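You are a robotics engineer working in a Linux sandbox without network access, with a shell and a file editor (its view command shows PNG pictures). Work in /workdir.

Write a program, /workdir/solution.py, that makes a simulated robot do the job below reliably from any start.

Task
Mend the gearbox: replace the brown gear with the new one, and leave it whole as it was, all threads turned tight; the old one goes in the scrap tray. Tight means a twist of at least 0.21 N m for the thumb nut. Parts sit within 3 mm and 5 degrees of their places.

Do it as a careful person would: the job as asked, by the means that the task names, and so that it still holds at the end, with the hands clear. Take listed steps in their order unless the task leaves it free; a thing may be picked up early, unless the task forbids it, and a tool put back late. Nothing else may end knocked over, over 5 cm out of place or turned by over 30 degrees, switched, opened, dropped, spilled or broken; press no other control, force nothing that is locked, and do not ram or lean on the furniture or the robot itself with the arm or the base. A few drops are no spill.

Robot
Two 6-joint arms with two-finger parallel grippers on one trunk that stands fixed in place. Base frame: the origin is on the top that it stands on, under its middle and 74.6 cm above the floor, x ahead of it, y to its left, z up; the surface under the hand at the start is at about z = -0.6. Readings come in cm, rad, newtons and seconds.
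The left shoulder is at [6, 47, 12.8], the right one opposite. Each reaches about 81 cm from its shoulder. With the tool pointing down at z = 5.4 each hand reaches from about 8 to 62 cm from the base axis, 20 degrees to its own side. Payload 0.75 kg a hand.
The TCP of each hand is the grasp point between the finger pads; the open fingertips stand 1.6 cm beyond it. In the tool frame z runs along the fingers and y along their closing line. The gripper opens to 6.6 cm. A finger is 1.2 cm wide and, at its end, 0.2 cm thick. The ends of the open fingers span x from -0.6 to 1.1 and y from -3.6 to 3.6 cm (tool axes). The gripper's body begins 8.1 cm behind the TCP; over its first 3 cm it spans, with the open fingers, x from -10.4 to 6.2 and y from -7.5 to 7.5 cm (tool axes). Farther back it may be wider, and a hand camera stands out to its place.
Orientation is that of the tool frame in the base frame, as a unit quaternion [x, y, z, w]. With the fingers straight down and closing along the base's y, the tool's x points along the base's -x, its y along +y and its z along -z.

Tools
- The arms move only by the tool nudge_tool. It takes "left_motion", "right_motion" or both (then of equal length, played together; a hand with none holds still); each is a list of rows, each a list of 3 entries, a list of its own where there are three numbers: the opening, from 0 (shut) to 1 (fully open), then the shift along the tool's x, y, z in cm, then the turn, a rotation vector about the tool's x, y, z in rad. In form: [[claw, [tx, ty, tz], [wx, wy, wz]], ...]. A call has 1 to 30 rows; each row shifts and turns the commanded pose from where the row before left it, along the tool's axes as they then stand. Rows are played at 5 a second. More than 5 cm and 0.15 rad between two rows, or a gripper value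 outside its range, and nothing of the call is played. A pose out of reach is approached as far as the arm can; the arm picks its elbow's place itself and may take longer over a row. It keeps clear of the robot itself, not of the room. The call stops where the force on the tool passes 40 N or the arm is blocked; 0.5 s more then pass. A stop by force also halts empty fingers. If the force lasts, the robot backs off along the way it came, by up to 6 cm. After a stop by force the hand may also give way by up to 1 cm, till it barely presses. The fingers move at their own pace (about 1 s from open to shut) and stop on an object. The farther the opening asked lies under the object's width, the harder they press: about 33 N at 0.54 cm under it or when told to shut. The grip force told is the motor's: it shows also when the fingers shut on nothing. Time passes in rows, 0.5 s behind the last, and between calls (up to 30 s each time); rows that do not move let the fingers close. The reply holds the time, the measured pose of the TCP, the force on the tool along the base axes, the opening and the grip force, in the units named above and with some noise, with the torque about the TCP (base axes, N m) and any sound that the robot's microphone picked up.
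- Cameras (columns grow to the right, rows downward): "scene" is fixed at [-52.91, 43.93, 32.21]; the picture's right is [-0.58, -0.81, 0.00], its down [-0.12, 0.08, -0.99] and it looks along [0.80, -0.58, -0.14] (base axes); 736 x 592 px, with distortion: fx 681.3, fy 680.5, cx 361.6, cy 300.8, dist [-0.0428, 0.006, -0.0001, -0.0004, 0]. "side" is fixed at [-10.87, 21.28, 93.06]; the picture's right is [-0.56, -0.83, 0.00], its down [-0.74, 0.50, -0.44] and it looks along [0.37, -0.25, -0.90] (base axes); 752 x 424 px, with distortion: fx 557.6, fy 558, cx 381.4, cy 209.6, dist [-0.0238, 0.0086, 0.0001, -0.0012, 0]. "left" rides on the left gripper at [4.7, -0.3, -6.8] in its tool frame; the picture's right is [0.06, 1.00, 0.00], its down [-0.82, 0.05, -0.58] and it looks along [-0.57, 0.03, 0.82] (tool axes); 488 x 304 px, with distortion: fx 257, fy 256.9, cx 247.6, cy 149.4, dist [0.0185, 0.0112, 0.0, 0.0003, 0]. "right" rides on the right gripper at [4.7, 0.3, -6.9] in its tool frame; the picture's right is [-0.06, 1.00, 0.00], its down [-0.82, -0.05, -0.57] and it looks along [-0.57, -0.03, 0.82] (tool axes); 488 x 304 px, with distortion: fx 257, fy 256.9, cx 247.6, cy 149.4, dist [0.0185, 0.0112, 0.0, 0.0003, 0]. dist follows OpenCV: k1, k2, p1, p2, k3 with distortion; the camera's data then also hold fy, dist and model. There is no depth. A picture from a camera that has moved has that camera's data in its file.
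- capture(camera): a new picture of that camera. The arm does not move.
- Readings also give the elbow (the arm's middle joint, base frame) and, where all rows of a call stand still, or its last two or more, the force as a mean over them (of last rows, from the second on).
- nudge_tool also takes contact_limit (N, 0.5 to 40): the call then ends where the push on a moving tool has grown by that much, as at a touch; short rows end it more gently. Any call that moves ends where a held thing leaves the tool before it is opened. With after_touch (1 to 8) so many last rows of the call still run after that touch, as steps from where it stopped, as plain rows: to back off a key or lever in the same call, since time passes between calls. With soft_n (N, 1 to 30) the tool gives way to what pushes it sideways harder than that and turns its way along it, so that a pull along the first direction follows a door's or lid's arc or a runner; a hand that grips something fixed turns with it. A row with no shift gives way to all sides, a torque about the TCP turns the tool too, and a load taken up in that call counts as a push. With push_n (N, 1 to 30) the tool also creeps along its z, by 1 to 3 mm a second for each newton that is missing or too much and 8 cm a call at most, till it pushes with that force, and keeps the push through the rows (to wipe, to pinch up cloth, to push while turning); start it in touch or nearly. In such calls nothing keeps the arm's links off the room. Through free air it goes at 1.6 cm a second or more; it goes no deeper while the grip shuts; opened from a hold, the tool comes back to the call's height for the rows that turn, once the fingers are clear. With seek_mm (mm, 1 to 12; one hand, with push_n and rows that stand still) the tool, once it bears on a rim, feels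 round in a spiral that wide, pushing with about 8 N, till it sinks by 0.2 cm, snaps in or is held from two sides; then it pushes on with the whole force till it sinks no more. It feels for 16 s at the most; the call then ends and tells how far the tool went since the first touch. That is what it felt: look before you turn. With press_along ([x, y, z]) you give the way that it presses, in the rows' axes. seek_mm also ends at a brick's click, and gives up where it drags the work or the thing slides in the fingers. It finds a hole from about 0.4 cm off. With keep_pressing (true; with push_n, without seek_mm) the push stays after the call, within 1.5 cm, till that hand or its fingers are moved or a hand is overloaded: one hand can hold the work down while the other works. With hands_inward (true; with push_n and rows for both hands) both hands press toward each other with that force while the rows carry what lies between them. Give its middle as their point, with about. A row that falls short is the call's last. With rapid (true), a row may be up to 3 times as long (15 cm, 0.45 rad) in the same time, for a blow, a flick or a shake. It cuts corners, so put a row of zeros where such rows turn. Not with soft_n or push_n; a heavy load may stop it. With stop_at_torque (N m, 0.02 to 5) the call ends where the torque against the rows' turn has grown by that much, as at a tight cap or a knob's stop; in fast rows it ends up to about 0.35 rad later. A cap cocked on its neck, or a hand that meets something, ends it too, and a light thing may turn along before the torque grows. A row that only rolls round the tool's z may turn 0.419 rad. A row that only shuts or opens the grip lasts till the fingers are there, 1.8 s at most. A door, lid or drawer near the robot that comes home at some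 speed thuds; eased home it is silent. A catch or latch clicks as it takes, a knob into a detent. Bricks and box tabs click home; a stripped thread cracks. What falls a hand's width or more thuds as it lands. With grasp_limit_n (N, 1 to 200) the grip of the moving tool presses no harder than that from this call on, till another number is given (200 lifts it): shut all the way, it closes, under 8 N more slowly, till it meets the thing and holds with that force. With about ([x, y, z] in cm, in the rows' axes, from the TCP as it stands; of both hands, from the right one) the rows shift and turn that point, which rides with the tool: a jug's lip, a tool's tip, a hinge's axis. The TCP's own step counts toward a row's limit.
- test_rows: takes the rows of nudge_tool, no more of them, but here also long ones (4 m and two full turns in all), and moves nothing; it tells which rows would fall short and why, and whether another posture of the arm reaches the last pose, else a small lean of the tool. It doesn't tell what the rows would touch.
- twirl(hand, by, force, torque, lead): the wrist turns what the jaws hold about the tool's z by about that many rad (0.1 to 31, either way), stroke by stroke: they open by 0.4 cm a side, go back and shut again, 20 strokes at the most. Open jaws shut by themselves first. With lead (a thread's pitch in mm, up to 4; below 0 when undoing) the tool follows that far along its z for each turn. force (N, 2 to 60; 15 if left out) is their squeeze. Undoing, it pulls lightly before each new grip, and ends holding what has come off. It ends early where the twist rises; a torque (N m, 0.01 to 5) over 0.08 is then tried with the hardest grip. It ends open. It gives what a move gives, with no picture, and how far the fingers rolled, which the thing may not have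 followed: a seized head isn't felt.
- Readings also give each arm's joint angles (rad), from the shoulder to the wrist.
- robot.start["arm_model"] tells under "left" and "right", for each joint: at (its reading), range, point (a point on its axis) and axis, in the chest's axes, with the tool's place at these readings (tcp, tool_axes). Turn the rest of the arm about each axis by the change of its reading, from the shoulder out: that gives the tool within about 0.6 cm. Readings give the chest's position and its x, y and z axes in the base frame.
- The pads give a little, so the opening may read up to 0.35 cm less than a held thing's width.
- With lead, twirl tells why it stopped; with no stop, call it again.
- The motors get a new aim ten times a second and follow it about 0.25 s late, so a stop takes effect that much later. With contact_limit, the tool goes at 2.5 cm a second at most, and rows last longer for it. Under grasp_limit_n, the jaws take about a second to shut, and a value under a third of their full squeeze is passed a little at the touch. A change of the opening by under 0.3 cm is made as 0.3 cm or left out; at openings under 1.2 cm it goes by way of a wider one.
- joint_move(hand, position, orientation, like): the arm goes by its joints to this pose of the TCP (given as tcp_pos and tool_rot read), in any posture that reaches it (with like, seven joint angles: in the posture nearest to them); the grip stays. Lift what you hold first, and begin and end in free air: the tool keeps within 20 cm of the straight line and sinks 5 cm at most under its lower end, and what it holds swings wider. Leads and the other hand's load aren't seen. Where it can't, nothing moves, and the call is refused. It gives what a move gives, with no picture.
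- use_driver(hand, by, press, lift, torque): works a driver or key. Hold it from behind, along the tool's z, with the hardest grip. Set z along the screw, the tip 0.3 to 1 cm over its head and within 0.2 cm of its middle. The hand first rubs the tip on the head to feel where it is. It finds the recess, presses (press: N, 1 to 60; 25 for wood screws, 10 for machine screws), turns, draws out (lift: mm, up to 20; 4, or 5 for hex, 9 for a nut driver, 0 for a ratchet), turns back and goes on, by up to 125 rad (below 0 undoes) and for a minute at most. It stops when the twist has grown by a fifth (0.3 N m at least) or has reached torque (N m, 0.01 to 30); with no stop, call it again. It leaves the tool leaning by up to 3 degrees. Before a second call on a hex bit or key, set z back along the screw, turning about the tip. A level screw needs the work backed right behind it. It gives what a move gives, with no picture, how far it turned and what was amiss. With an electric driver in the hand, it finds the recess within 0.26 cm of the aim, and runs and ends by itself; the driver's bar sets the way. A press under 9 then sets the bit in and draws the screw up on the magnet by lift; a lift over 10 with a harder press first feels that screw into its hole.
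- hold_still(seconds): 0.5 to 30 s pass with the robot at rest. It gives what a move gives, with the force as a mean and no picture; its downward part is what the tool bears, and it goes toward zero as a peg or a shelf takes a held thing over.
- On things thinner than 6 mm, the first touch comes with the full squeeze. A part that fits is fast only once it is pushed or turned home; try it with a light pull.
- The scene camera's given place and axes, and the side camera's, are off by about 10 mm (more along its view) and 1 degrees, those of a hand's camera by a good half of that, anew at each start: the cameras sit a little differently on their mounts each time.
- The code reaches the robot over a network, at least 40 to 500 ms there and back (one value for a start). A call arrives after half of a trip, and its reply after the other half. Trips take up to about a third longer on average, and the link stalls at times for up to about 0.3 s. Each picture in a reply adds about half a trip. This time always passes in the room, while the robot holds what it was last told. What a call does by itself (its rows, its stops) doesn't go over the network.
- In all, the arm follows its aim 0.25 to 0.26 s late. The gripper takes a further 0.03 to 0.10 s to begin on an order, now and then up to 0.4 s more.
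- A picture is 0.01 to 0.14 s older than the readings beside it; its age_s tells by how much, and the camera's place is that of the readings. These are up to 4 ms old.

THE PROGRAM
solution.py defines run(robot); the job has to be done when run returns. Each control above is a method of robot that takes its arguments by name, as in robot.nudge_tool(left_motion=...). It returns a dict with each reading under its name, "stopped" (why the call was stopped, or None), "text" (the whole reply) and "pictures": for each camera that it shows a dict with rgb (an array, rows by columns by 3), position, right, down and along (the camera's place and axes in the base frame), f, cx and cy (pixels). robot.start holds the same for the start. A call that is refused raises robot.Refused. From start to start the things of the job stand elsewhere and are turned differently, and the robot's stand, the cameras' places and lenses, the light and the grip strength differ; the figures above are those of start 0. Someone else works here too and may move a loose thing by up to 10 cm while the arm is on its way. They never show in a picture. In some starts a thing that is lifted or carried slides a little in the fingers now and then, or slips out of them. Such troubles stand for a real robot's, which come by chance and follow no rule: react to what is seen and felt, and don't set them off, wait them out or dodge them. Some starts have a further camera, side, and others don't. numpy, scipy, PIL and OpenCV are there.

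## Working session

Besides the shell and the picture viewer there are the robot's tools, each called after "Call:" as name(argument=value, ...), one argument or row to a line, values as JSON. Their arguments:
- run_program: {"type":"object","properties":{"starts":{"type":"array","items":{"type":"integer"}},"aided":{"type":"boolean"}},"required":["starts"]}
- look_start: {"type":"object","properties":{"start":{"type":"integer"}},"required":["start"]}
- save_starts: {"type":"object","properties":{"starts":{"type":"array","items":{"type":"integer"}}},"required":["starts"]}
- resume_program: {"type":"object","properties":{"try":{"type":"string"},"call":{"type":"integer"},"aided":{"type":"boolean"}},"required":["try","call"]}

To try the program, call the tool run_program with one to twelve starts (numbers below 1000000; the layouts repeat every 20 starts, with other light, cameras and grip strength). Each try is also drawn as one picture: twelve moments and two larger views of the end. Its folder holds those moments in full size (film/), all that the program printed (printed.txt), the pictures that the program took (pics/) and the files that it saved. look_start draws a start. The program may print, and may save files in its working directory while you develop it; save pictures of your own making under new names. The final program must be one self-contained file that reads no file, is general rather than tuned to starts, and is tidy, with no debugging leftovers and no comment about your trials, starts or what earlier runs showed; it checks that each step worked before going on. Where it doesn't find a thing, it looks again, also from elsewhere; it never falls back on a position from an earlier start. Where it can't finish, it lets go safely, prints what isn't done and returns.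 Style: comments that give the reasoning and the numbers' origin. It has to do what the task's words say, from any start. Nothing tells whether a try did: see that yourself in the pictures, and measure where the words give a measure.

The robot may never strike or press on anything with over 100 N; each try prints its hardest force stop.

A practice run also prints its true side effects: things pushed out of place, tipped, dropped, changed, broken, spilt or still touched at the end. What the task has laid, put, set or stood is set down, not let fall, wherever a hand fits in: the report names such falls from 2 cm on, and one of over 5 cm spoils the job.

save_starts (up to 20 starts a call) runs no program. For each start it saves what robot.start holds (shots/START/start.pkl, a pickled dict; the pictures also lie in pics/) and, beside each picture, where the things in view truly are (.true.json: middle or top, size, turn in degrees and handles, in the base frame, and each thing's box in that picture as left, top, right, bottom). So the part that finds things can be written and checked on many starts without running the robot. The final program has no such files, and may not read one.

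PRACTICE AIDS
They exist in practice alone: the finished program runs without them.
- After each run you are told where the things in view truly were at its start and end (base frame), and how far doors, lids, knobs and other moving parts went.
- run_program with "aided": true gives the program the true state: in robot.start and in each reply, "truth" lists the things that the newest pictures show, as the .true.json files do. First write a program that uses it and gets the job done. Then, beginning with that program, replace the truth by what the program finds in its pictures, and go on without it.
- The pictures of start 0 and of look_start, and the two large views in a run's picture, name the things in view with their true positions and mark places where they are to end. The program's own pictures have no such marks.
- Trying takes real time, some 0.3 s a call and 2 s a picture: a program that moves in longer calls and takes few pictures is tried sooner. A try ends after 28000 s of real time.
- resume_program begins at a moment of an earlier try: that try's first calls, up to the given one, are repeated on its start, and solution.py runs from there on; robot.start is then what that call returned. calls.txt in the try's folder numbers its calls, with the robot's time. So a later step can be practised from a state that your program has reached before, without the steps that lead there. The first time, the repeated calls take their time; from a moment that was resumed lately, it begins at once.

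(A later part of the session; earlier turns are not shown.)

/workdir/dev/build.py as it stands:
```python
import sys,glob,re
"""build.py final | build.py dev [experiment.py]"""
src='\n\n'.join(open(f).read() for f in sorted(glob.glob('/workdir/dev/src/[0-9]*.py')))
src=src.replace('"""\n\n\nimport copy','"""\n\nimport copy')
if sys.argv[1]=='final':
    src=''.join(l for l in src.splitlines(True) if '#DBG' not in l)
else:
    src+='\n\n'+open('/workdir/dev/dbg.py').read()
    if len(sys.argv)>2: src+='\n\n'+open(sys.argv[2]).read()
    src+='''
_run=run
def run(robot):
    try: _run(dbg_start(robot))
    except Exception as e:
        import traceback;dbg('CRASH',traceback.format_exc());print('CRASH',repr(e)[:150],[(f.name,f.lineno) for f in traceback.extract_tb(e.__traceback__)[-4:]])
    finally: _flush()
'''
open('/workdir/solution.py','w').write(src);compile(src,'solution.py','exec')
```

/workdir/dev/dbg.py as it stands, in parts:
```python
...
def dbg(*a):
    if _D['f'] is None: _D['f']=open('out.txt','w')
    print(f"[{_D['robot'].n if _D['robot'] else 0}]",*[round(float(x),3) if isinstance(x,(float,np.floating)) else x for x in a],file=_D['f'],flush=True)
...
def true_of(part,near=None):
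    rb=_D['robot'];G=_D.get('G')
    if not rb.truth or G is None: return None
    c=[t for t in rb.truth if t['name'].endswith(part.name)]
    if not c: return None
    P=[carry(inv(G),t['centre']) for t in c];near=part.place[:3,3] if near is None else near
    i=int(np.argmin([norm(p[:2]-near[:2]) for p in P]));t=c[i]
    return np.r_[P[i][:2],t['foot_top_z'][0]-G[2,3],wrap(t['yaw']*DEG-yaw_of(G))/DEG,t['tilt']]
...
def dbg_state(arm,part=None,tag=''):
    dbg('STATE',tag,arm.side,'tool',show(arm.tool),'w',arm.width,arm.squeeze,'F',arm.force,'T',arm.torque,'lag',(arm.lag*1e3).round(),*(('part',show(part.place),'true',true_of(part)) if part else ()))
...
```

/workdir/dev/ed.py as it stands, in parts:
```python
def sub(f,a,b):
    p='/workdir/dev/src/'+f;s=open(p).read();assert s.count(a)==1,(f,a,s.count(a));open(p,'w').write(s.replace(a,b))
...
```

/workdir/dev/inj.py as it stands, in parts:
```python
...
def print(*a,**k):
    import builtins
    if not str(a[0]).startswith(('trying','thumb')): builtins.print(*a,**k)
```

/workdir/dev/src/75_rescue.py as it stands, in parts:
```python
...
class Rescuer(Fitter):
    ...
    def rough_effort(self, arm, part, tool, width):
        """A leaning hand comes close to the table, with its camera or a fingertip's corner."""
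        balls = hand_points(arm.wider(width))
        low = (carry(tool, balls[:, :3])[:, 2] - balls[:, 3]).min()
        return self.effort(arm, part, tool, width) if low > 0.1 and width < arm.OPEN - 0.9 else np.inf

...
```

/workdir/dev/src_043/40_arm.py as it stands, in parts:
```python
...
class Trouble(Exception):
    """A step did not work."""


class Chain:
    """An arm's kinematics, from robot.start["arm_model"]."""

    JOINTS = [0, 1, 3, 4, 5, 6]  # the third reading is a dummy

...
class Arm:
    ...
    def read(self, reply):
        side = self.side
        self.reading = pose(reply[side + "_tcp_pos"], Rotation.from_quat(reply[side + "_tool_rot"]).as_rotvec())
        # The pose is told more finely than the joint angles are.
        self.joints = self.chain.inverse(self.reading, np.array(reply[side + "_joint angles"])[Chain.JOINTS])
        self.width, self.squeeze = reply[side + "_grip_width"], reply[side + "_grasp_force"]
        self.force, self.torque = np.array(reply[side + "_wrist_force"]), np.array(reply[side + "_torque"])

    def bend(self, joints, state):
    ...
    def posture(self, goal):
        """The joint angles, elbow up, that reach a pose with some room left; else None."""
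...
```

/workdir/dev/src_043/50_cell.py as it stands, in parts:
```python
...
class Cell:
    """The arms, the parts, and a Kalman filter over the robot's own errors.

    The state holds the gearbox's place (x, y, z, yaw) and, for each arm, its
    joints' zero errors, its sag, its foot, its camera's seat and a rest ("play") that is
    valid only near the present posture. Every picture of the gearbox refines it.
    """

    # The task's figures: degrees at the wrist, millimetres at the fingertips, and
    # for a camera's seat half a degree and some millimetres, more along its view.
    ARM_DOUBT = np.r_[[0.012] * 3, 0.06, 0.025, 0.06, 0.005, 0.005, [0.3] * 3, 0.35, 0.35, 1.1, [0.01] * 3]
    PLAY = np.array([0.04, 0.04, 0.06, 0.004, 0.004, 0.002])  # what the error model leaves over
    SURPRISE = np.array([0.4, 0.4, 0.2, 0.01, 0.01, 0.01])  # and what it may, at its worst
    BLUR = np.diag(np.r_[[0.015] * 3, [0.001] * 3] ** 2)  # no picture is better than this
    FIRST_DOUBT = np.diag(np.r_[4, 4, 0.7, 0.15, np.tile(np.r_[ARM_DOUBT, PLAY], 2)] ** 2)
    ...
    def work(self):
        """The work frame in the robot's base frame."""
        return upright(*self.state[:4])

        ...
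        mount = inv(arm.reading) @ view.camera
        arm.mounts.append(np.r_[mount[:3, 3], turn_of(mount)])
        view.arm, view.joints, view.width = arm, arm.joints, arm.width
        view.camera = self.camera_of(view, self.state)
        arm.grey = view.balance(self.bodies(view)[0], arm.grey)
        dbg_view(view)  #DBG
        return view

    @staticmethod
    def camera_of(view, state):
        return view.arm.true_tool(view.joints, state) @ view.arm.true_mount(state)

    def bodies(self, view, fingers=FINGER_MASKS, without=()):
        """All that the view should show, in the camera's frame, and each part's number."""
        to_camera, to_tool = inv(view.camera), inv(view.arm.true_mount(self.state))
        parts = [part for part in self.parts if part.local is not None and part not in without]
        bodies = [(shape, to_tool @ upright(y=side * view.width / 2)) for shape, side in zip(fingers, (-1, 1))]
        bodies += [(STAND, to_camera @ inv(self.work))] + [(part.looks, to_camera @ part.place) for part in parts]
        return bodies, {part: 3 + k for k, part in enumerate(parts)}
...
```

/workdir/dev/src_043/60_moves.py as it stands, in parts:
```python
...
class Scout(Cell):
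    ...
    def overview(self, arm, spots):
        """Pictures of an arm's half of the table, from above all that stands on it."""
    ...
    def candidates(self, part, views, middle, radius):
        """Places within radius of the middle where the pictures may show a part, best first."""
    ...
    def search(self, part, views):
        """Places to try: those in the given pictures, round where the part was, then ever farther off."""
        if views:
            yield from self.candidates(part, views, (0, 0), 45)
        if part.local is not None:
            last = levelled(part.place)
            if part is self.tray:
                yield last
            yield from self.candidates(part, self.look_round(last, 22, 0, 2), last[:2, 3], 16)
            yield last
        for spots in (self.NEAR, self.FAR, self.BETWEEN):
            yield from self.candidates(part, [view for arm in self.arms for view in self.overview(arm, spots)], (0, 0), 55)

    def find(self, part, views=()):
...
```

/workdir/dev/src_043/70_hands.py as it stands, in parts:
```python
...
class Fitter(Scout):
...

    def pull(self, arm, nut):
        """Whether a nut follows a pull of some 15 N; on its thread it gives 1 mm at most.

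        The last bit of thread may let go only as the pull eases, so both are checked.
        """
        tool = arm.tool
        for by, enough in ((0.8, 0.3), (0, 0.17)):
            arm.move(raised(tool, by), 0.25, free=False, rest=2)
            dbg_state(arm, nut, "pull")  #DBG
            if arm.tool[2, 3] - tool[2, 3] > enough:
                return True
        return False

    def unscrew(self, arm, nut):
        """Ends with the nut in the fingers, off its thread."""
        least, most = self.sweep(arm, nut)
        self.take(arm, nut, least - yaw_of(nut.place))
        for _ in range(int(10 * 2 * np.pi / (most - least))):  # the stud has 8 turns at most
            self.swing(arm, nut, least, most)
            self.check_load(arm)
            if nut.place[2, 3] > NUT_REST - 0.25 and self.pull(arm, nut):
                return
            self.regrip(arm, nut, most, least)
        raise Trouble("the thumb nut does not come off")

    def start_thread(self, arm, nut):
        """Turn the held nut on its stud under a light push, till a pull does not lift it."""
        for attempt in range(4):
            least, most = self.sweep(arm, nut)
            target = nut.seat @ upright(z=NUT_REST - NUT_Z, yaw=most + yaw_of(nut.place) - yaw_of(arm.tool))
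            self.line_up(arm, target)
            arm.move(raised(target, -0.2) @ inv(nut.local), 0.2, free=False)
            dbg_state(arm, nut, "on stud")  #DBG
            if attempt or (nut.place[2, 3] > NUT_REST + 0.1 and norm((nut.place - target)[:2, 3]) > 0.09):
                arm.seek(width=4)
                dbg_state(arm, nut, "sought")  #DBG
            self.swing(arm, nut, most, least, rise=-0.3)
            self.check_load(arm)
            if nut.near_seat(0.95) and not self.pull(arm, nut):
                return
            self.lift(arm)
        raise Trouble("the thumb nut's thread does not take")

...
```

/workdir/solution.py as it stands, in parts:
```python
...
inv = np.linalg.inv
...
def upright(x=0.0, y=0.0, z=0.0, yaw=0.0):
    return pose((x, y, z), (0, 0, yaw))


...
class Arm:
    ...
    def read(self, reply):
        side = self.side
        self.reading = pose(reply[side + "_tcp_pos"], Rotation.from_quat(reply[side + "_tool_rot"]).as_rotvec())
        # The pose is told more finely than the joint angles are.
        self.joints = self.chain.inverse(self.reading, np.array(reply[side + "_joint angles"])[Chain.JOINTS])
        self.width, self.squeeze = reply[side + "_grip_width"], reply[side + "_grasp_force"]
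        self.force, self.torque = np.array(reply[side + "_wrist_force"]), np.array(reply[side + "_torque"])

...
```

```bash
cd /workdir/dev; cat src/75_rescue.py src/80_job.py
```

```text
# ----------------------------------------------------------------------------
# Parts that have fallen
# ----------------------------------------------------------------------------

class Rescuer(Fitter):
    """Stands a part up: the hand takes it leaning one way and sets it down leaning the other."""

    def free_spots(self, part, arms, turn=None, wanted=4):
        """Bare places on the table where all these arms can handle the part, the best first.

        They are wanted so many cm clear; turn is the first arm's grip on the bar.
        """
        marks = np.arange(-40.0, 41)
        spots = lattice(marks, marks, (0,))
        space = np.min([self.clearance(spots + (0, 0, height), [part]) for height in (0.2, 1.0, 2.2)], 0)
        outer = carry(self.work, spots)
        space = np.minimum(space, outer[:, 0] + 2)  # the table may end just behind the mast
        reaches = {arm: norm((outer - arm.chain.points[0])[:, :2], axis=1) for arm in self.arms}
        farthest = np.max([reaches[arm] for arm in arms], 0)
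        costs = norm((spots - part.place[:3, 3])[:, :2], axis=1) + 2 * np.maximum(farthest - 48, 0)
        # The narrow strip that both arms reach is kept for passing parts across.
        shared = np.clip(58 - np.max(list(reaches.values()), 0), 0, 6) * 3 * (len(arms) == 1)
        half_length, half_width = part.shape.high[:2]
        options = []
        for yaw in np.arange(-90, 91, 15) * DEG if part is self.bar else (0,):
            line = np.linspace(-1, 1, 13)[:, None] * (half_length - half_width) * (np.cos(yaw), np.sin(yaw))
            under = (spots[:, None, :2] + line - marks[0]).transpose(2, 0, 1)
            gaps, blocks = (ndimage.map_coordinates(values.reshape(len(marks), -1), under, order=1)
                            for values in (space - half_width, shared))
            total = costs + 24 * np.maximum(1 - gaps.min(1) / wanted, 0) + blocks.max(1) + 3 * abs(yaw)
            options += [(total[k], *spots[k], yaw) for k in np.flatnonzero((gaps.min(1) > 1.2) & (farthest < 55))]
        given = []
        for _, *spot in sorted(options)[:1600:4]:
            place = upright(*spot)
            if any(norm((place - other)[:2] * (8, 0, 0, 1)) < 5 for other in given):
                continue
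            if part is self.bar and turn is not None and self.strain(arms[0], part, place, turn) > 3:
                continue
            if all(self.easiest(arm, part, place)[0] < 3 for arm in arms):
                given.append(place)
                yield place
        if not given:
            raise Trouble("there is no free spot for the %s" % part.name)

    def rough_effort(self, arm, part, tool, width):
        """A leaning hand comes close to the table, with its camera or a fingertip's corner."""
        balls = hand_points(arm.wider(width))
        low = (carry(tool, balls[:, :3])[:, 2] - balls[:, 3]).min()
        return self.effort(arm, part, tool, width) if low > 0.1 and width < arm.OPEN - 0.9 else np.inf

    def rough_grips(self, part):
        """The drawback, tool pose and width of each grip on a part that lies anyhow."""
        place = self.resting(part)
        tilt = tilt_of(place)
        toward = np.cross(place[:3, 0], (0, 0, 1)) if part is self.bar else place[:3, 2]
        count = 12 if np.sin(tilt) < 0.15 and part is not self.bar else 1
        ups = (-0.5, 0, 0.4) if part is self.bar else (0, 0.4, 0.8)  # the heavy bar swings in a shallow grip
        for sector, quarter, lean, up in lattice(range(count), range(4), np.arange(-42, 50, 7) * DEG, ups):
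            heading = np.arctan2(toward[1], toward[0]) + sector * 30 * DEG
            tool = (upright(*carry(place, (0, 0, part.waist)) + (0, 0, up), heading) @ pose(turn=(0, lean, 0))
                    @ upright(z=TIP - 0.45, yaw=quarter * np.pi / 2) @ DOWN @ upright(-PAD))
            across = carry(inv(tool) @ place, part.shape.vertices)[:, 1]
            # Across its waist a round part can be turned up by twice the lean. Across
            # its faces, like the bar, it can only be tipped.
            if quarter % 2:
                drawback = 8 + 3 * np.ptp(across) + 3 * abs(lean)
            else:
                drawback = 8 * abs(lean - min(tilt / 2, 49 * DEG))
            yield drawback + 3 * up, tool @ upright(y=(across.min() + across.max()) / 2), np.ptp(across)

    def grab(self, part):
        """Lift a part however it lies; gives the arm."""
        best = (np.inf,)
        for drawback, tool, width in sorted(self.rough_grips(part), key=lambda grip: grip[0]):
            for arm in self.arms if drawback < best[0] else ():
                total = drawback + self.rough_effort(arm, part, tool, width)
                if total < best[0] and self.route(arm, tool @ upright(z=-4.5)):
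                    best = (total, arm, tool, width)
        if best[0] == np.inf:
            raise Trouble("no hand gets at the %s" % part.name)
        _, arm, tool, width = best
        dbg("grab", part.name, arm.side, best[0], show(tool), width)  #DBG
        arm.opening = self.opening_for(arm, part, arm.posture(tool), width)
        self.go(arm, tool @ upright(z=-4.5))
        for back in (2, 0):
            before = carry(self.resting(part), part.middle)
            self.locate(self.look(arm), part, 0.4, 0.2, 0.04)
            tool = pose(carry(self.resting(part), part.middle) - before) @ tool
            arm.move(tool @ upright(z=-back), 0.5, contact_limit=25)
            arm.settle(tool @ upright(z=-back), 0.15, 0.15, 3)
        arm.grip(0)
        dbg_state(arm, part, "grabbed")  #DBG
        if arm.width < 0.6:
            raise Trouble("the fingers did not close on the %s" % part.name)
        part.pass_to(arm)
        self.lift(arm)
        self.locate(self.look(arm), part, 0.3, 0.3, 0.1)
        return arm

    def turned_up(self, arm, spot):
        """Poses on a spot that the held part gets by a turn about a level axis of the hand."""
        part, places = arm.load, []
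        for axis in np.eye(3)[:2][abs(arm.tool[2, :2]) < 0.1 + abs(arm.tool[2, :2]).min()]:
            for angle, yaw in lattice(range(-91, 92, 7), range(0, 360, 180 if part is self.bar else 30)) * DEG:
                turned = pose(turn=turn_of(arm.tool @ pose(turn=axis * angle) @ part.local))
                place = spot @ upright(yaw=yaw - np.arctan2(turned[1, 0], turned[0, 0])) @ turned @ pose(-part.middle)
                places.append(raised(place, -part.lowest(place)))
        return sorted(places, key=tilt_of)

    def lay_down(self, arm):
        """Set the held part on a free spot, as near upright as the hand can turn it."""
        part, least, best = arm.load, np.inf, None
        for rank, spot in zip(range(10), self.free_spots(part, [arm], wanted=8)):
            for place in self.turned_up(arm, spot):
                total, tool = 0.4 * rank + 12 * tilt_of(place), place @ inv(part.local)
                if total > least:
                    break
                total += self.rough_effort(arm, part, tool, arm.width)
                if tilt_of(place) > 65 * DEG:  # it will not fall upright, and the next grip leans the other way
                    total += min(self.rough_effort(arm, part, spot @ upright(yaw=np.pi) @ inv(spot) @ tool, arm.width), 5)
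                if total < least and self.route(arm, raised(tool, 2.5)):
                    least, best = total, place
        if best is None:
            raise Trouble("there is no way to set the %s down" % part.name)
        dbg("lay", part.name, least, showp(part, best), "tool", show(best @ inv(part.local)))  #DBG
        self.go(arm, raised(best, 2.5) @ inv(part.local))
        arm.move(raised(best, 0.8) @ inv(part.local), 0.4)
        self.lower(arm, best)
        self.leave(arm)

    def stand_up(self, part):
        """See to it that a part can be taken with the usual grip. Upside down, it needs two goes."""
        for _ in range(5):
            handy = any(self.easiest(arm, part, self.resting(part))[0] < np.inf for arm in self.arms)
            if tilt_of(part.place) < 15 * DEG and (handy or part.near_seat(1.0)):
                return
            self.lay_down(self.grab(part))
            self.find(part)
        raise Trouble("the %s cannot be stood up" % part.name)
# ----------------------------------------------------------------------------
# The job
# ----------------------------------------------------------------------------

class Job(Rescuer):
    """Decides which hand brings each part where, and tries again after trouble."""

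    def best_heading(self, arm, target, period):
        """Of the targets that are as good as this one, the easiest for the present grip."""
        part = arm.load
        turn = yaw_of(arm.tool) - yaw_of(part.place)
        return min((target @ upright(yaw=yaw) for yaw in np.arange(0, 2 * np.pi - 0.01, period)),
                   key=lambda place: self.strain(arm, part, place, turn)
                   + 0.1 * abs(wrap(yaw_of(place) - yaw_of(part.place))))

    def plan(self, part, target):
        """The arm and grip for a part, and the arms that must reach a stop on the table, if any."""
        source, options, givers = self.resting(part), [], []
        for arm in self.arms:
            strain, turn = self.easiest(arm, part, source)
            options.append((strain + 100 * (target is not None), turn, arm, target is None))
            if target is not None:
                giving = self.easiest(arm, part, target)[0]
                givers.append((giving, arm))
                # A gear or nut fits at any heading, so its two ends do not depend on each other.
                both = (strain + giving, turn) if part.period < 1 else self.easiest(arm, part, source, target)
                options.append((*both, arm, True))
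        strain, turn, arm, direct = min(options, key=lambda option: option[0])
        giving, giver = min(givers, key=lambda option: option[0], default=(0, arm))
        dbg("plan", part.name, arm.side, strain, turn / DEG, direct)  #DBG
        if strain + giving == np.inf:
            raise Trouble("no hand reaches the %s or its place" % part.name)
        return arm, turn, [] if direct and target is not None else [arm] + [giver] * (giver is not arm)

    def put_aside(self, arm, spot):
        self.set_down(arm, spot if arm.load is self.bar else self.best_heading(arm, spot, np.pi / 6))

    def pick_up(self, arm, part, turn):
        if part in self.nuts and part.near_seat(1.0):
            self.unscrew(arm, part)
        else:
            self.take(arm, part, turn)
        self.lift(arm)

    def fetch(self, part, target):
        """Get a part into a hand that reaches the target, by way of the table if need be."""
        for _ in range(3):
            self.stand_up(part)
            arm, turn, stop = self.plan(part, target)
            spot = next(self.free_spots(part, stop, turn)) if stop else None
            self.pick_up(arm, part, turn)
            if not stop:
                return arm
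            self.put_aside(arm, spot)
        raise Trouble("the %s cannot be passed across" % part.name)

    def remove(self, part):
        self.stand_up(part)
        if part.place[2, 3] < 0.7:
            return  # an earlier attempt has left it on the table
        arm, turn, stop = self.plan(part, None)
        spot = next(self.free_spots(part, stop, turn))
        self.pick_up(arm, part, turn)
        self.put_aside(arm, spot)

    def in_tray(self, part):
        middle = carry(inv(self.tray.place) @ part.place, part.middle)
        return (abs(middle[:2]) < (5.0, 3.5)).all() and part.lowest(part.place) < TRAY_FLOOR + 0.7

    def scrap(self, part):
        self.find(self.tray)
        if not self.in_tray(part):
            arm = self.fetch(part, raised(self.tray.place, TRAY_FLOOR))
            self.find(self.tray)  # it may have been moved meanwhile
            self.put_aside(arm, raised(self.tray.place, TRAY_FLOOR))
            self.find(self.tray)
        if not self.in_tray(part):
            raise Trouble("the %s is not in the tray" % part.name)

    def read_teeth(self):
        """See how the pinion and the large gear stand: the new gear and the wheel must match."""
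        arm = min(self.arms, key=lambda arm: self.easiest(arm, self.new, self.new.seat)[0])
        for gear in (self.pinion, self.large):
            for heading in (0, 60, -60):
                gear.place = gear.seat
                if (self.go_to_see(arm, gear.seat[:2, 3], 12, heading * DEG - self.state[3])
                        and self.locate(self.look(arm), gear, 0.08, 0.1, 0.01, afresh=True)):
                    break
            else:
                raise Trouble("the %s is not in its place" % gear.name)
        pinion, large = (wrap(yaw_of(gear.place), gear.period) for gear in (self.pinion, self.large))
        phase = np.angle(np.exp(-1j * pinion * PINION_TEETH) + np.exp(-1j * large * LARGE_TEETH))
        self.new.seat = upright(GEAR_X, 0, GEAR_Z, phase / GEAR_TEETH)
        self.wheel.seat = upright(PINION_X, 0, WHEEL_Z, pinion)

    def refit(self, part):
        if part in (self.new, self.bar):
            self.read_teeth()
        arm = self.fetch(part, part.seat)
        self.fit(arm, self.best_heading(arm, part.seat, part.period))
        if part is self.wheel:
            # Back to how it stood. Swings that die away also centre the shaft in the wheel's play.
            level = upright(*part.place[:3, 3])
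            arm.move([level @ upright(yaw=yaw * DEG) @ inv(part.local) for yaw in (7, -6, 5, -4, 3, -2, 0)],
                     turn=2.5 * DEG, free=False)
        self.let_go(arm)
        if not part.near_seat(0.3) or tilt_of(part.place) > 4 * DEG:
            raise Trouble("the %s does not sit in its place" % part.name)

    def tighten(self, nut):
        if nut.near_seat(0.5):
            arm, turn, _ = self.plan(nut, None)
            self.take(arm, nut, turn)
        else:
            arm = self.fetch(nut, nut.seat)
            self.start_thread(arm, nut)
        twist = self.run_down(arm, nut)
        self.let_go(arm)
        if not nut.near_seat(0.3):
            raise Trouble("the thumb nut is tight before it is down")
        print("thumb nut tightened to %.2f N m" % twist)

    def comes_free(self, arm):
        """Lift the held part, unless it is home or on its thread; gives whether it came."""
        if arm.load.near_seat(0.9 if arm.load in self.nuts else 0.35):
            return False
        try:
            self.lift(arm)
        except Trouble:
            return False
        return True

    def free_hands(self):
        """Set down what is loose in a hand, let go of what is fast, and rise from the work."""
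        for arm in self.arms:
            if arm.load and self.comes_free(arm):
                self.lay_down(arm)
            elif arm.load:
                self.leave(arm)
            elif self.room(arm, arm.joints, arm.OPEN).min() < 1.5:
                arm.grip(min(arm.width + 1.0, arm.OPEN))
                arm.move(raised(arm.tool, max(12 - arm.tool[2, 3], 0)), 0.8)

    def persist(self, step, part):
        """Do a step; after trouble, free the hands, see where the part is and begin it anew."""
        for attempt in range(7):
            try:
                if attempt:
                    checkpoint(self, self, "t%d" % self.robot.n)  #DBG
                    self.free_hands()
                    self.find(part)
                return step(part)
            except Trouble as trouble:
                dbg("TROUBLE", trouble, true_of(part))  #DBG
                print("trying again:", trouble)
        raise Trouble("too much trouble with the %s" % part.name)

    def steps(self):
        """The job in its order: the wheel and the nuts hold the bar, and the bar holds the gears."""
        return ([("take off the", self.remove, part) for part in (self.wheel, *self.nuts, self.bar)]
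                + [("scrap the", self.scrap, self.old)]
                + [("fit the", self.refit, part) for part in (self.new, self.bar)]
                + [("screw on a", self.tighten, nut) for nut in self.nuts[::-1]]
                + [("fit the", self.refit, self.wheel)])

    def stand_back(self):
        """Leave nothing in the hands, and take them clear of the work."""
        for attempt in range(4):
            try:
                for arm in self.arms:
                    if arm.load and attempt > 1:  # no spot will do, so straight down till it rests
                        self.lower(arm, raised(arm.load.place, -arm.load.lowest(arm.load.place)))
                        self.leave(arm)
                self.free_hands()
                for arm in self.arms:
                    self.withdraw(arm)
                return
            except Trouble as trouble:
                print("the hands are not clear:", trouble)


def run(robot):
    job = Job(robot)
    steps = job.steps()
    try:
        job.survey()
        while steps:
            checkpoint(job, job, "s%d" % (10 - len(steps)))  #DBG
            dbg("STEP", steps[0][1].__name__, steps[0][2].name)  #DBG
            job.persist(*steps[0][1:])
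            del steps[0]
        print("done")
    except Trouble as trouble:
        print("stopped:", trouble)
        print("not done:", ", ".join("%s %s" % (words, part.name) for words, _, part in steps))
    finally:
        job.stand_back()
```

```bash
cd /workdir; python3 -m pyflakes solution.py 2>&1 | head; awk 'length>120{print FILENAME": "FNR": "length}' solution.py; awk 'length>110' solution.py | wc -l; grep -n -i "dbg\|checkpoint\|truth\|open(" solution.py | head
python3 - <<'E'
import ast,re,collections
src=open('/workdir/solution.py').read();t=ast.parse(src)
names=collections.Counter(re.findall(r'[A-Za-z_]\w*',re.sub(r'#.*','',src)))
for n in ast.walk(t):
    if isinstance(n,(ast.FunctionDef,ast.ClassDef)) and names[n.name]<2: print('unused def',n.name)
    if isinstance(n,ast.Name) and isinstance(n.ctx,ast.Store) and names[n.id]<2: print('unused name',n.id,n.lineno)
    if isinstance(n,ast.Attribute) and isinstance(n.ctx,ast.Store):
        if not any(isinstance(m,ast.Attribute) and m.attr==n.attr and isinstance(m.ctx,ast.Load) for m in ast.walk(t)): print('unused attr',n.attr,n.lineno)
for f in ast.walk(t):
    if isinstance(f,ast.FunctionDef):
        st={n.id for n in ast.walk(f) if isinstance(n,ast.Name) and isinstance(n.ctx,ast.Store)}|{a.arg for a in f.args.args}
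        ld={n.id for n in ast.walk(f) if isinstance(n,ast.Name) and isinstance(n.ctx,ast.Load)}
        u=st-ld-{'_','self'}
        if u: print('unused local',f.name,u)
E
cat dev/inj.py; cat dev/ed.py
```

```text
python3.13: No module named pyflakes
solution.py: 1416: 123
solution.py: 1827: 122
34
1290:        # The first steps were linearised far from the truth, so weigh all pictures anew.
unused def run
unused attr squeeze 677
unused attr force 678
unused local pull {'nut'}
# fault injection: let parts fall while they are carried
_call=Cell.call;_I=dict(rng=None,count={})
PROB={'hand wheel':.3,'thumb nut':.25,'bridge bar':.3,'brown gear':.2,'new gear':.4}
def _inject(self,name,**k):
    if _I['rng'] is None: _I['rng']=np.random.default_rng(_D['start']+self.robot.n)
    rng=_I['rng'];arm=next((a for a in self.arms if a.side+'_motion' in k),None)
    import inspect
    stack=[f.function for f in inspect.stack(0)]
    if arm and arm.load and ('go' in stack or 'lift' in stack) and 'lay_down' not in stack and 'grab' not in stack and _I['count'].get(id(arm.load),0)<1 and rng.random()<PROB[arm.load.name]*(0.3 if 'lift' in stack else 1.3):
        rows=k[arm.side+'_motion'];i=int(rng.uniform(.1,1)*len(rows));w=min((arm.width+1)/6.6,1)
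        k[arm.side+'_motion']=(rows[:i]+[[w,*r[1:]] for r in rows[i:i+3]]+[[w,[0,0,0],[0,0,0]]]*2)[:30]
        k.pop('contact_limit',None);_I['count'][id(arm.load)]=1
        reply=_call(self,name,**k);arm.width=0;dbg('INJECT',arm.load.name,show(arm.load.place))
        return dict(reply,stopped='injected')
    return _call(self,name,**k)
Cell.call=_inject
def print(*a,**k):
    import builtins
    if not str(a[0]).startswith(('trying','thumb')): builtins.print(*a,**k)
def sub(f,a,b):
    p='/workdir/dev/src/'+f;s=open(p).read();assert s.count(a)==1,(f,a,s.count(a));open(p,'w').write(s.replace(a,b))
def cut(f,a,b,new):
    p='/workdir/dev/src/'+f;s=open(p).read();i=s.index(a);j=s.index(b,i) if b else len(s);open(p,'w').write(s[:i]+new+s[j:])
```

```bash
cd /workdir/dev; grep -n "squeeze\|\.force" dbg.py | head -5
python3 - <<'E'
from ed import *
sub('40_arm.py','''        self.width, self.squeeze = reply[side + "_grip_width"], reply[side + "_grasp_force"]
        self.force, self.torque = np.array(reply[side + "_wrist_force"]), np.array(reply[side + "_torque"])
''','''        self.width, self.torque = reply[side + "_grip_width"], np.array(reply[side + "_torque"])
        self.force, self.squeeze = np.array(reply[side + "_wrist_force"]), reply[side + "_grasp_force"]  #DBG
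''')
sub('70_hands.py','''    def pull(self, arm, nut):
        """Whether a nut follows''','''    @staticmethod
    def pull(arm):
        """Whether a held nut follows''')
sub('70_hands.py','dbg_state(arm, nut, "pull")','dbg_state(arm, arm.load, "pull")')
sub('70_hands.py','NUT_REST - 0.25 and self.pull(arm, nut)','NUT_REST - 0.25 and self.pull(arm)')
sub('70_hands.py','not self.pull(arm, nut)','not self.pull(arm)')
sub('60_moves.py','''            yield from self.candidates(part, [view for arm in self.arms for view in self.overview(arm, spots)], (0, 0), 55)
''','''            views = [view for arm in self.arms for view in self.overview(arm, spots)]
            yield from self.candidates(part, views, (0, 0), 55)
''')
sub('75_rescue.py','''                    total += min(self.rough_effort(arm, part, spot @ upright(yaw=np.pi) @ inv(spot) @ tool, arm.width), 5)
''','''                    opposite = spot @ upright(yaw=np.pi) @ inv(spot) @ tool
                    total += min(self.rough_effort(arm, part, opposite, arm.width), 5)
''')
sub('40_arm.py','''    """A step did not work."""

''','''    """A step did not work."""


# A picture with nothing usable in it can also make a fit fail numerically.
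MISHAPS = (Trouble, ValueError, cv2.error)

''')
sub('80_job.py','''            except Trouble as trouble:
                dbg("TROUBLE", trouble, true_of(part))  #DBG
''','''            except MISHAPS as trouble:
                dbg("TROUBLE", trouble, true_of(part), "" if isinstance(trouble, Trouble) else __import__("traceback").format_exc())  #DBG
''')
sub('80_job.py','''            except Trouble as trouble:
                print("the hands''','''            except MISHAPS as trouble:
                print("the hands''')
sub('80_job.py','''    except Trouble as trouble:
        print("stopped''','''    except MISHAPS as trouble:
        print("stopped''')
sub('60_moves.py','far from the truth, so','far from the true state, so')
sub('50_cell.py','''    The state holds the gearbox's place (x, y, z, yaw) and, for each arm, its
    joints' zero errors, its sag, its foot, its camera's seat and a rest ("play") that is
    valid only near the present posture. Every picture of the gearbox refines it.
''','''    The state holds the gearbox's place (x, y, z, yaw) and, for each arm, its joints'
    zero errors, its sag, its foot, its camera's seat and a rest ("play") that is
    valid only near the present posture. Every picture of the gearbox refines it.
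''')
E
python3 build.py final; awk 'length>120' ../solution.py; cp ../solution.py final_v2.py; rm -rf src_048; cp -r src src_048
```

```text
53:    dbg('STATE',tag,arm.side,'tool',show(arm.tool),'w',arm.width,arm.squeeze,'F',arm.force,'T',arm.torque,'lag',(arm.lag*1e3).round(),*(('part',show(part.place),'true',true_of(part)) if part else ()))
82:    with open('joints.pkl','ab') as f: _pickle.dump((_D['robot'].n,arm.side,before[0],before[1],np.array(commands),arm.joints,free,arm.chain.forward(arm.joints)[1],arm.force),f)
```

Call:
run_program(
  starts=[100,101,102,103,104,105,106,107,108,109],
)

```text
start 100: the program ran to its end; ended at 1721 s after 708 calls; force stops 0; side effects: none; picture: runs/048_start100/film.png
truly, at the start (base frame, cm): brass pinion middle [21.2, 15.6, 3.2], turned -87.0 degrees; large gear middle [21.7, 5.5, 1.7], turned -87.0 degrees; new gear middle [10.6, -13.8, 0.3], turned 84.0 degrees; bridge bar middle [21.4, 10.1, 3.6], turned -87.0 degrees; hand wheel middle [21.2, 15.6, 6.9], turned -87.0 degrees; thumb nut middle [20.9, 20.9, 4.9], turned -87.0 degrees; thumb nut middle [21.9, -0.7, 4.9], turned -87.0 degrees; brown gear middle [21.4, 11.6, 1.7], turned -87.0 degrees; scrap top [26.9, -12.6, -0.5], turned 104.0 degrees; scrap tray middle [26.9, -12.6, 0.4], turned 104.0 degrees; leaflet middle [49.2, 11.8, 12.4], turned -75.0 degrees
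truly, at the end (base frame, cm): brass pinion middle [21.2, 15.6, 3.2], turned -88.0 degrees; large gear middle [21.7, 5.5, 1.7], turned -88.0 degrees; new gear middle [21.4, 11.5, 1.7], turned -31.0 degrees; bridge bar middle [21.4, 10.1, 3.6], turned -87.0 degrees; hand wheel middle [21.1, 15.6, 6.9], turned -88.0 degrees; thumb nut middle [20.9, 20.9, 4.9], turned -134.0 degrees; thumb nut middle [21.9, -0.7, 4.9], turned -172.0 degrees; brown gear middle [27.1, -12.2, 0.7], turned 105.0 degrees; scrap top [26.9, -12.6, -0.5], turned 104.0 degrees; scrap tray middle [26.9, -12.6, 0.4], turned 104.0 degrees; leaflet middle [49.2, 11.8, 12.4], turned -75.0 degrees
thumb nut tightened to 0.44 N m
thumb nut tightened to 0.48 N m
done

start 101: the program ran to its end; ended at 1877 s after 765 calls; force stops 0; side effects: none; picture: runs/048_start101/film.png
truly, at the start (base frame, cm): brass pinion middle [10.7, 2.2, 3.3], turned -91.0 degrees; large gear middle [10.5, -7.9, 1.9], turned -91.0 degrees; new gear middle [20.9, -14.7, 0.5], turned -25.0 degrees; bridge bar middle [10.6, -3.3, 3.7], turned -91.0 degrees; hand wheel middle [10.7, 2.2, 7.1], turned -91.0 degrees; thumb nut middle [10.7, 7.5, 5.1], turned -91.0 degrees; thumb nut middle [10.5, -14.1, 5.1], turned -91.0 degrees; brown gear middle [10.6, -1.9, 1.9], turned -91.0 degrees; scrap top [3.2, -27.9, -0.3], turned -173.0 degrees; oil can middle [48.9, -53.8, 8.6], turned -79.0 degrees
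truly, at the end (base frame, cm): brass pinion middle [10.7, 2.1, 3.3], turned -90.0 degrees; large gear middle [10.5, -7.9, 1.9], turned -91.0 degrees; new gear middle [10.6, -1.9, 1.9], turned 160.0 degrees; bridge bar middle [10.5, -3.4, 3.7], turned -91.0 degrees; hand wheel middle [10.7, 2.1, 7.1], turned -90.0 degrees; thumb nut middle [10.7, 7.5, 5.1], turned 54.0 degrees; thumb nut middle [10.5, -14.1, 5.1], turned 165.0 degrees; brown gear middle [3.5, -27.1, 0.9], turned 34.0 degrees; scrap top [3.2, -27.9, -0.3], turned -173.0 degrees; scrap tray middle [3.2, -27.9, 0.5], turned -173.0 degrees; oil can middle [48.9, -53.8, 8.6], turned -79.0 degrees; leaflet middle [43.9, 7.6, 12.6], turned -92.0 degrees
thumb nut tightened to 0.43 N m
thumb nut tightened to 0.53 N m
trying again: the hand wheel is not where it was
done

start 102: the program ran to its end; ended at 1849 s after 688 calls; force stops 0; side effects: none; picture: runs/048_start102/film.png
truly, at the start (base frame, cm): brass pinion middle [32.4, 20.0, 3.4], turned -85.0 degrees; large gear middle [33.4, 9.9, 1.9], turned -85.0 degrees; new gear middle [12.8, -6.1, 0.5], turned -29.0 degrees; bridge bar middle [32.9, 14.5, 3.8], turned -85.0 degrees; hand wheel middle [32.4, 20.0, 7.1], turned -85.0 degrees; thumb nut middle [32.0, 25.2, 5.1], turned -85.0 degrees; thumb nut middle [33.9, 3.7, 5.1], turned -85.0 degrees; brown gear middle [32.8, 15.9, 1.9], turned -85.0 degrees; scrap top [44.8, -15.7, -0.3], turned 70.0 degrees; scrap tray middle [44.8, -15.7, 0.6], turned 70.0 degrees; leaflet middle [57.7, 27.6, 12.6], turned -75.0 degrees
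truly, at the end (base frame, cm): brass pinion middle [32.4, 19.9, 3.4], turned -84.0 degrees; large gear middle [33.4, 9.9, 1.9], turned -85.0 degrees; new gear middle [32.8, 15.9, 1.9], turned -157.0 degrees; bridge bar middle [32.9, 14.5, 3.8], turned -85.0 degrees; hand wheel middle [32.4, 19.9, 7.1], turned -85.0 degrees; thumb nut middle [32.0, 25.2, 5.1], turned -161.0 degrees; thumb nut middle [33.9, 3.7, 5.1], turned -169.0 degrees; brown gear middle [45.4, -15.0, 0.9], turned 100.0 degrees; scrap top [44.8, -15.7, -0.3], turned 70.0 degrees; scrap tray middle [44.8, -15.7, 0.6], turned 70.0 degrees; leaflet middle [57.7, 27.6, 12.6], turned -75.0 degrees
trying again: the hand wheel slipped out of the fingers
thumb nut tightened to 0.46 N m
thumb nut tightened to 0.48 N m
done

start 103: the program ran to its end; ended at 1762 s after 702 calls; force stops 0; side effects: none; picture: runs/048_start103/film.png
truly, at the start (base frame, cm): brass pinion middle [10.4, 14.8, 3.7], turned -77.0 degrees; large gear middle [12.7, 5.0, 2.3], turned -77.0 degrees; new gear middle [25.9, 9.0, 0.9], turned 76.0 degrees; bridge bar middle [11.7, 9.5, 4.1], turned -77.0 degrees; hand wheel middle [10.4, 14.8, 7.5], turned -77.0 degrees; thumb nut middle [9.1, 20.0, 5.5], turned -77.0 degrees; thumb nut middle [14.2, -1.0, 5.5], turned -77.0 degrees; brown gear middle [11.3, 10.9, 2.3], turned -77.0 degrees; scrap top [14.1, -19.7, 0.1], turned -106.0 degrees; leaflet middle [46.8, 10.9, 13.0], turned -79.0 degrees; scrap tray middle [14.1, -19.7, 0.9], turned -106.0 degrees
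truly, at the end (base frame, cm): brass pinion middle [10.4, 14.9, 3.7], turned -77.0 degrees; large gear middle [12.7, 5.0, 2.3], turned -77.0 degrees; new gear middle [11.3, 10.9, 2.3], turned -167.0 degrees; bridge bar middle [11.6, 9.6, 4.1], turned -77.0 degrees; hand wheel middle [10.5, 14.8, 7.5], turned -77.0 degrees; thumb nut middle [9.1, 20.0, 5.5], turned -126.0 degrees; thumb nut middle [14.2, -1.0, 5.5], turned -176.0 degrees; brown gear middle [14.2, -19.7, 1.3], turned 100.0 degrees; scrap top [14.1, -19.7, 0.1], turned -106.0 degrees; scrap tray middle [14.1, -19.7, 0.9], turned -106.0 degrees; leaflet middle [46.8, 10.9, 13.0], turned -79.0 degrees
trying again: the brown gear is not where it was
thumb nut tightened to 0.42 N m
thumb nut tightened to 0.43 N m
done

start 104: the program ran to its end; ended at 1641 s after 679 calls; force stops 0; side effects: none; picture: runs/048_start104/film.png
truly, at the start (base frame, cm): brass pinion middle [33.9, 14.9, 3.6], turned -90.0 degrees; large gear middle [33.8, 4.8, 2.1], turned -90.0 degrees; new gear middle [15.3, -4.7, 0.7], turned 34.0 degrees; bridge bar middle [33.8, 9.4, 4.0], turned -90.0 degrees; hand wheel middle [33.9, 14.9, 7.3], turned -90.0 degrees; thumb nut middle [33.9, 20.2, 5.3], turned -90.0 degrees; thumb nut middle [33.7, -1.4, 5.3], turned -90.0 degrees; brown gear middle [33.8, 10.8, 2.1], turned -90.0 degrees; scrap top [33.6, -20.2, -0.1], turned 106.0 degrees; scrap tray middle [33.6, -20.2, 0.8], turned 106.0 degrees; leaflet middle [60.9, 6.8, 12.8], turned -79.0 degrees
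truly, at the end (base frame, cm): brass pinion middle [33.8, 14.9, 3.6], turned -91.0 degrees; large gear middle [33.8, 4.8, 2.1], turned -90.0 degrees; new gear middle [33.8, 10.8, 2.1], turned -90.0 degrees; bridge bar middle [33.8, 9.3, 4.0], turned -91.0 degrees; hand wheel middle [33.9, 14.9, 7.3], turned -91.0 degrees; thumb nut middle [33.9, 20.2, 5.3], turned -167.0 degrees; thumb nut middle [33.7, -1.4, 5.3], turned 139.0 degrees; brown gear middle [34.0, -21.3, 1.1], turned 45.0 degrees; scrap top [33.6, -20.2, -0.1], turned 106.0 degrees; scrap tray middle [33.6, -20.2, 0.8], turned 106.0 degrees
thumb nut tightened to 0.42 N m
thumb nut tightened to 0.41 N m
done

start 105: the program ran to its end; ended at 1632 s after 722 calls; force stops 0; side effects: none; picture: runs/048_start105/film.png
truly, at the start (base frame, cm): brass pinion middle [22.9, 12.5, 3.1], turned -86.0 degrees; large gear middle [23.6, 2.4, 1.6], turned -86.0 degrees; new gear middle [8.8, 0.9, 0.2], turned -169.0 degrees; bridge bar middle [23.3, 7.0, 3.5], turned -86.0 degrees; hand wheel middle [22.9, 12.4, 6.8], turned -86.0 degrees; thumb nut middle [22.5, 17.7, 4.8], turned -86.0 degrees; thumb nut middle [24.1, -3.8, 4.8], turned -86.0 degrees; brown gear middle [23.2, 8.4, 1.6], turned -86.0 degrees; scrap top [14.4, -18.6, -0.6], turned -16.0 degrees; leaflet middle [43.8, 20.6, 12.3], turned -80.0 degrees; scrap tray middle [14.4, -18.6, 0.3], turned -16.0 degrees
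truly, at the end (base frame, cm): brass pinion middle [22.9, 12.4, 3.1], turned -86.0 degrees; large gear middle [23.6, 2.4, 1.6], turned -86.0 degrees; new gear middle [23.2, 8.4, 1.6], turned 93.0 degrees; bridge bar middle [23.3, 6.9, 3.5], turned -86.0 degrees; hand wheel middle [22.9, 12.4, 6.8], turned -86.0 degrees; thumb nut middle [22.5, 17.7, 4.8], turned 154.0 degrees; thumb nut middle [24.1, -3.8, 4.8], turned 174.0 degrees; brown gear middle [14.5, -18.5, 0.6], turned 77.0 degrees; scrap top [14.4, -18.6, -0.6], turned -16.0 degrees; leaflet middle [43.8, 20.6, 12.3], turned -80.0 degrees; scrap tray middle [14.4, -18.6, 0.3], turned -16.0 degrees
thumb nut tightened to 0.44 N m
thumb nut tightened to 0.45 N m
done

start 106: the program ran to its end; ended at 1612 s after 701 calls; force stops 0; side effects: none; picture: runs/048_start106/film.png
truly, at the start (base frame, cm): brass pinion middle [28.6, 14.2, 3.3], turned -95.0 degrees; large gear middle [27.6, 4.1, 1.8], turned -95.0 degrees; new gear middle [3.7, -11.7, 0.4], turned -175.0 degrees; bridge bar middle [28.1, 8.7, 3.7], turned -95.0 degrees; hand wheel middle [28.6, 14.2, 7.0], turned -95.0 degrees; thumb nut middle [29.0, 19.5, 5.0], turned -95.0 degrees; thumb nut middle [27.1, -2.0, 5.0], turned -95.0 degrees; brown gear middle [28.2, 10.2, 1.8], turned -95.0 degrees; scrap top [31.0, -15.9, -0.4], turned 111.0 degrees; scrap tray middle [31.0, -15.9, 0.5], turned 111.0 degrees; leaflet middle [52.9, 5.5, 12.5], turned -95.0 degrees
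truly, at the end (base frame, cm): brass pinion middle [28.6, 14.2, 3.3], turned -96.0 degrees; large gear middle [27.6, 4.1, 1.8], turned -95.0 degrees; new gear middle [28.2, 10.1, 1.8], turned 174.0 degrees; bridge bar middle [28.1, 8.6, 3.7], turned -95.0 degrees; hand wheel middle [28.6, 14.2, 7.0], turned -94.0 degrees; thumb nut middle [29.0, 19.5, 5.0], turned -176.0 degrees; thumb nut middle [27.1, -2.0, 5.0], turned 174.0 degrees; brown gear middle [31.4, -15.7, 0.8], turned 110.0 degrees; scrap top [31.0, -15.9, -0.4], turned 111.0 degrees; scrap tray middle [31.0, -15.9, 0.5], turned 111.0 degrees
thumb nut tightened to 0.43 N m
thumb nut tightened to 0.47 N m
done

start 107: the program ran to its end; ended at 1532 s after 679 calls; force stops 0; side effects: none; picture: runs/048_start107/film.png
truly, at the start (base frame, cm): brass pinion middle [18.3, 20.1, 3.1], turned -76.0 degrees; large gear middle [20.8, 10.3, 1.7], turned -76.0 degrees; new gear middle [8.4, -7.8, 0.3], turned -83.0 degrees; bridge bar middle [19.7, 14.8, 3.5], turned -76.0 degrees; hand wheel middle [18.3, 20.1, 6.9], turned -76.0 degrees; thumb nut middle [17.0, 25.2, 4.9], turned -76.0 degrees; thumb nut middle [22.4, 4.3, 4.9], turned -76.0 degrees; brown gear middle [19.3, 16.2, 1.7], turned -76.0 degrees; scrap top [30.1, -15.1, -0.5], turned -82.0 degrees; scrap tray middle [30.1, -15.1, 0.3], turned -82.0 degrees; leaflet middle [38.9, 34.1, 12.3], turned -71.0 degrees
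truly, at the end (base frame, cm): brass pinion middle [18.3, 20.1, 3.1], turned -76.0 degrees; large gear middle [20.8, 10.3, 1.7], turned -76.0 degrees; new gear middle [19.3, 16.2, 1.7], turned -147.0 degrees; bridge bar middle [19.6, 14.8, 3.5], turned -76.0 degrees; hand wheel middle [18.3, 20.1, 6.9], turned -75.0 degrees; thumb nut middle [17.0, 25.2, 4.9], turned -138.0 degrees; thumb nut middle [22.4, 4.3, 4.9], turned -180.0 degrees; brown gear middle [29.8, -14.9, 0.7], turned 69.0 degrees; scrap top [30.1, -15.1, -0.5], turned -82.0 degrees; leaflet middle [38.9, 34.1, 12.3], turned -71.0 degrees; scrap tray middle [30.1, -15.1, 0.3], turned -82.0 degrees
thumb nut tightened to 0.57 N m
thumb nut tightened to 0.42 N m
done

start 108: the program ran to its end; ended at 1808 s after 680 calls; force stops 0; side effects: none; picture: runs/048_start108/film.png
truly, at the start (base frame, cm): brass pinion middle [18.1, 7.2, 3.2], turned -99.0 degrees; large gear middle [16.5, -2.8, 1.7], turned -99.0 degrees; new gear middle [0.0, -19.5, 0.3], turned 151.0 degrees; bridge bar middle [17.2, 1.7, 3.6], turned -99.0 degrees; hand wheel middle [18.1, 7.2, 6.9], turned -99.0 degrees; thumb nut middle [19.0, 12.4, 4.9], turned -99.0 degrees; thumb nut middle [15.5, -8.9, 4.9], turned -99.0 degrees; brown gear middle [17.5, 3.2, 1.7], turned -99.0 degrees; scrap top [21.1, -23.1, -0.5], turned -106.0 degrees; leaflet middle [45.0, -3.5, 12.4], turned -109.0 degrees; scrap tray middle [21.1, -23.1, 0.4], turned -106.0 degrees
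truly, at the end (base frame, cm): brass pinion middle [18.1, 7.2, 3.2], turned -99.0 degrees; large gear middle [16.5, -2.8, 1.7], turned -95.0 degrees; new gear middle [17.4, 3.2, 1.7], turned 150.0 degrees; bridge bar middle [17.3, 1.7, 3.6], turned -99.0 degrees; hand wheel middle [18.1, 7.1, 6.9], turned -99.0 degrees; thumb nut middle [19.0, 12.4, 4.9], turned -42.0 degrees; thumb nut middle [15.5, -8.9, 4.9], turned 167.0 degrees; brown gear middle [21.5, -23.2, 0.7], turned -77.0 degrees; scrap top [21.1, -23.1, -0.5], turned -106.0 degrees; scrap tray middle [21.1, -23.1, 0.4], turned -106.0 degrees; oil can middle [47.7, -53.8, 8.4], turned -87.0 degrees
thumb nut tightened to 0.42 N m
thumb nut tightened to 0.41 N m
done

start 109: the program ran to its end; ended at 1651 s after 695 calls; force stops 0; side effects: none; picture: runs/048_start109/film.png
truly, at the start (base frame, cm): brass pinion middle [31.9, 12.5, 3.3], turned -84.0 degrees; large gear middle [32.9, 2.5, 1.9], turned -84.0 degrees; new gear middle [13.3, -7.0, 0.5], turned 44.0 degrees; bridge bar middle [32.4, 7.0, 3.7], turned -84.0 degrees; hand wheel middle [31.9, 12.5, 7.1], turned -84.0 degrees; thumb nut middle [31.4, 17.8, 5.1], turned -84.0 degrees; thumb nut middle [33.5, -3.7, 5.1], turned -84.0 degrees; brown gear middle [32.3, 8.5, 1.9], turned -84.0 degrees; scrap top [47.2, -11.0, -0.3], turned 72.0 degrees; scrap tray middle [47.2, -11.0, 0.5], turned 72.0 degrees; leaflet middle [67.2, 5.9, 12.6], turned -87.0 degrees
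truly, at the end (base frame, cm): brass pinion middle [31.9, 12.5, 3.3], turned -85.0 degrees; large gear middle [32.9, 2.5, 1.9], turned -84.0 degrees; new gear middle [32.3, 8.5, 1.9], turned -85.0 degrees; bridge bar middle [32.3, 7.1, 3.7], turned -84.0 degrees; hand wheel middle [31.9, 12.5, 7.1], turned -85.0 degrees; thumb nut middle [31.4, 17.8, 5.1], turned -160.0 degrees; thumb nut middle [33.5, -3.7, 5.1], turned 177.0 degrees; brown gear middle [47.0, -10.8, 0.9], turned 68.0 degrees; scrap top [47.2, -11.0, -0.3], turned 72.0 degrees
thumb nut tightened to 0.46 N m
thumb nut tightened to 0.45 N m
done
```

View /workdir/runs/048_start102/film.png

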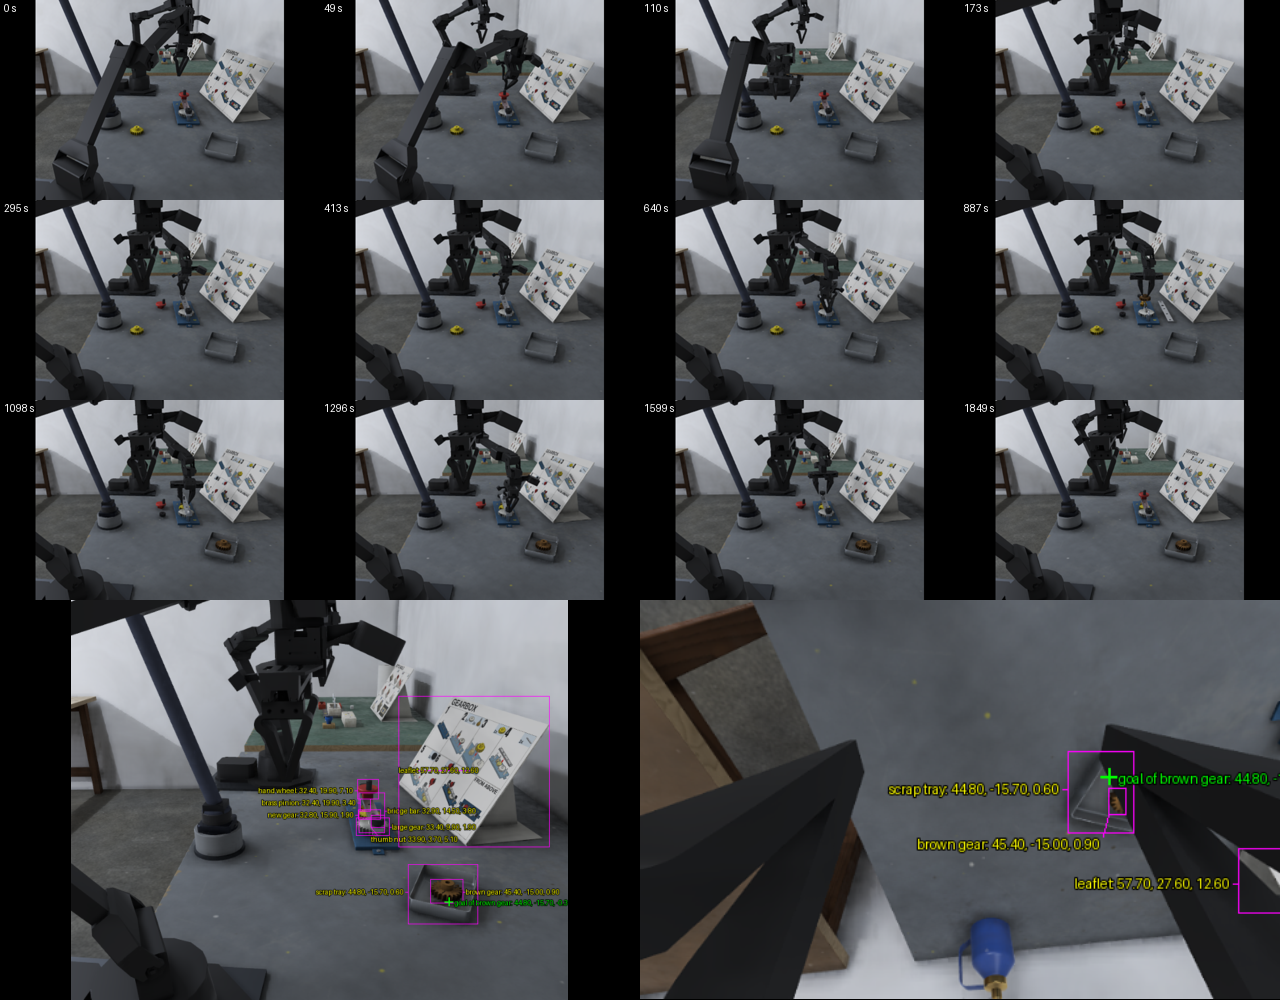

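```bash
cd /workdir/runs/048_start102; ls; cat printed.txt | head; grep -n -i "left the\|slip\|thud\|stopp" calls.txt | head -10; head -3 calls.txt | cut -c1-300
```

```text
calls.txt
film
film.png
pics
printed.txt
solution.py
trying again: the hand wheel slipped out of the fingers
thumb nut tightened to 0.46 N m
thumb nut tightened to 0.48 N m
done
1 3.0 s nudge_tool
2 7.7 s nudge_tool
3 11.7 s nudge_tool
```

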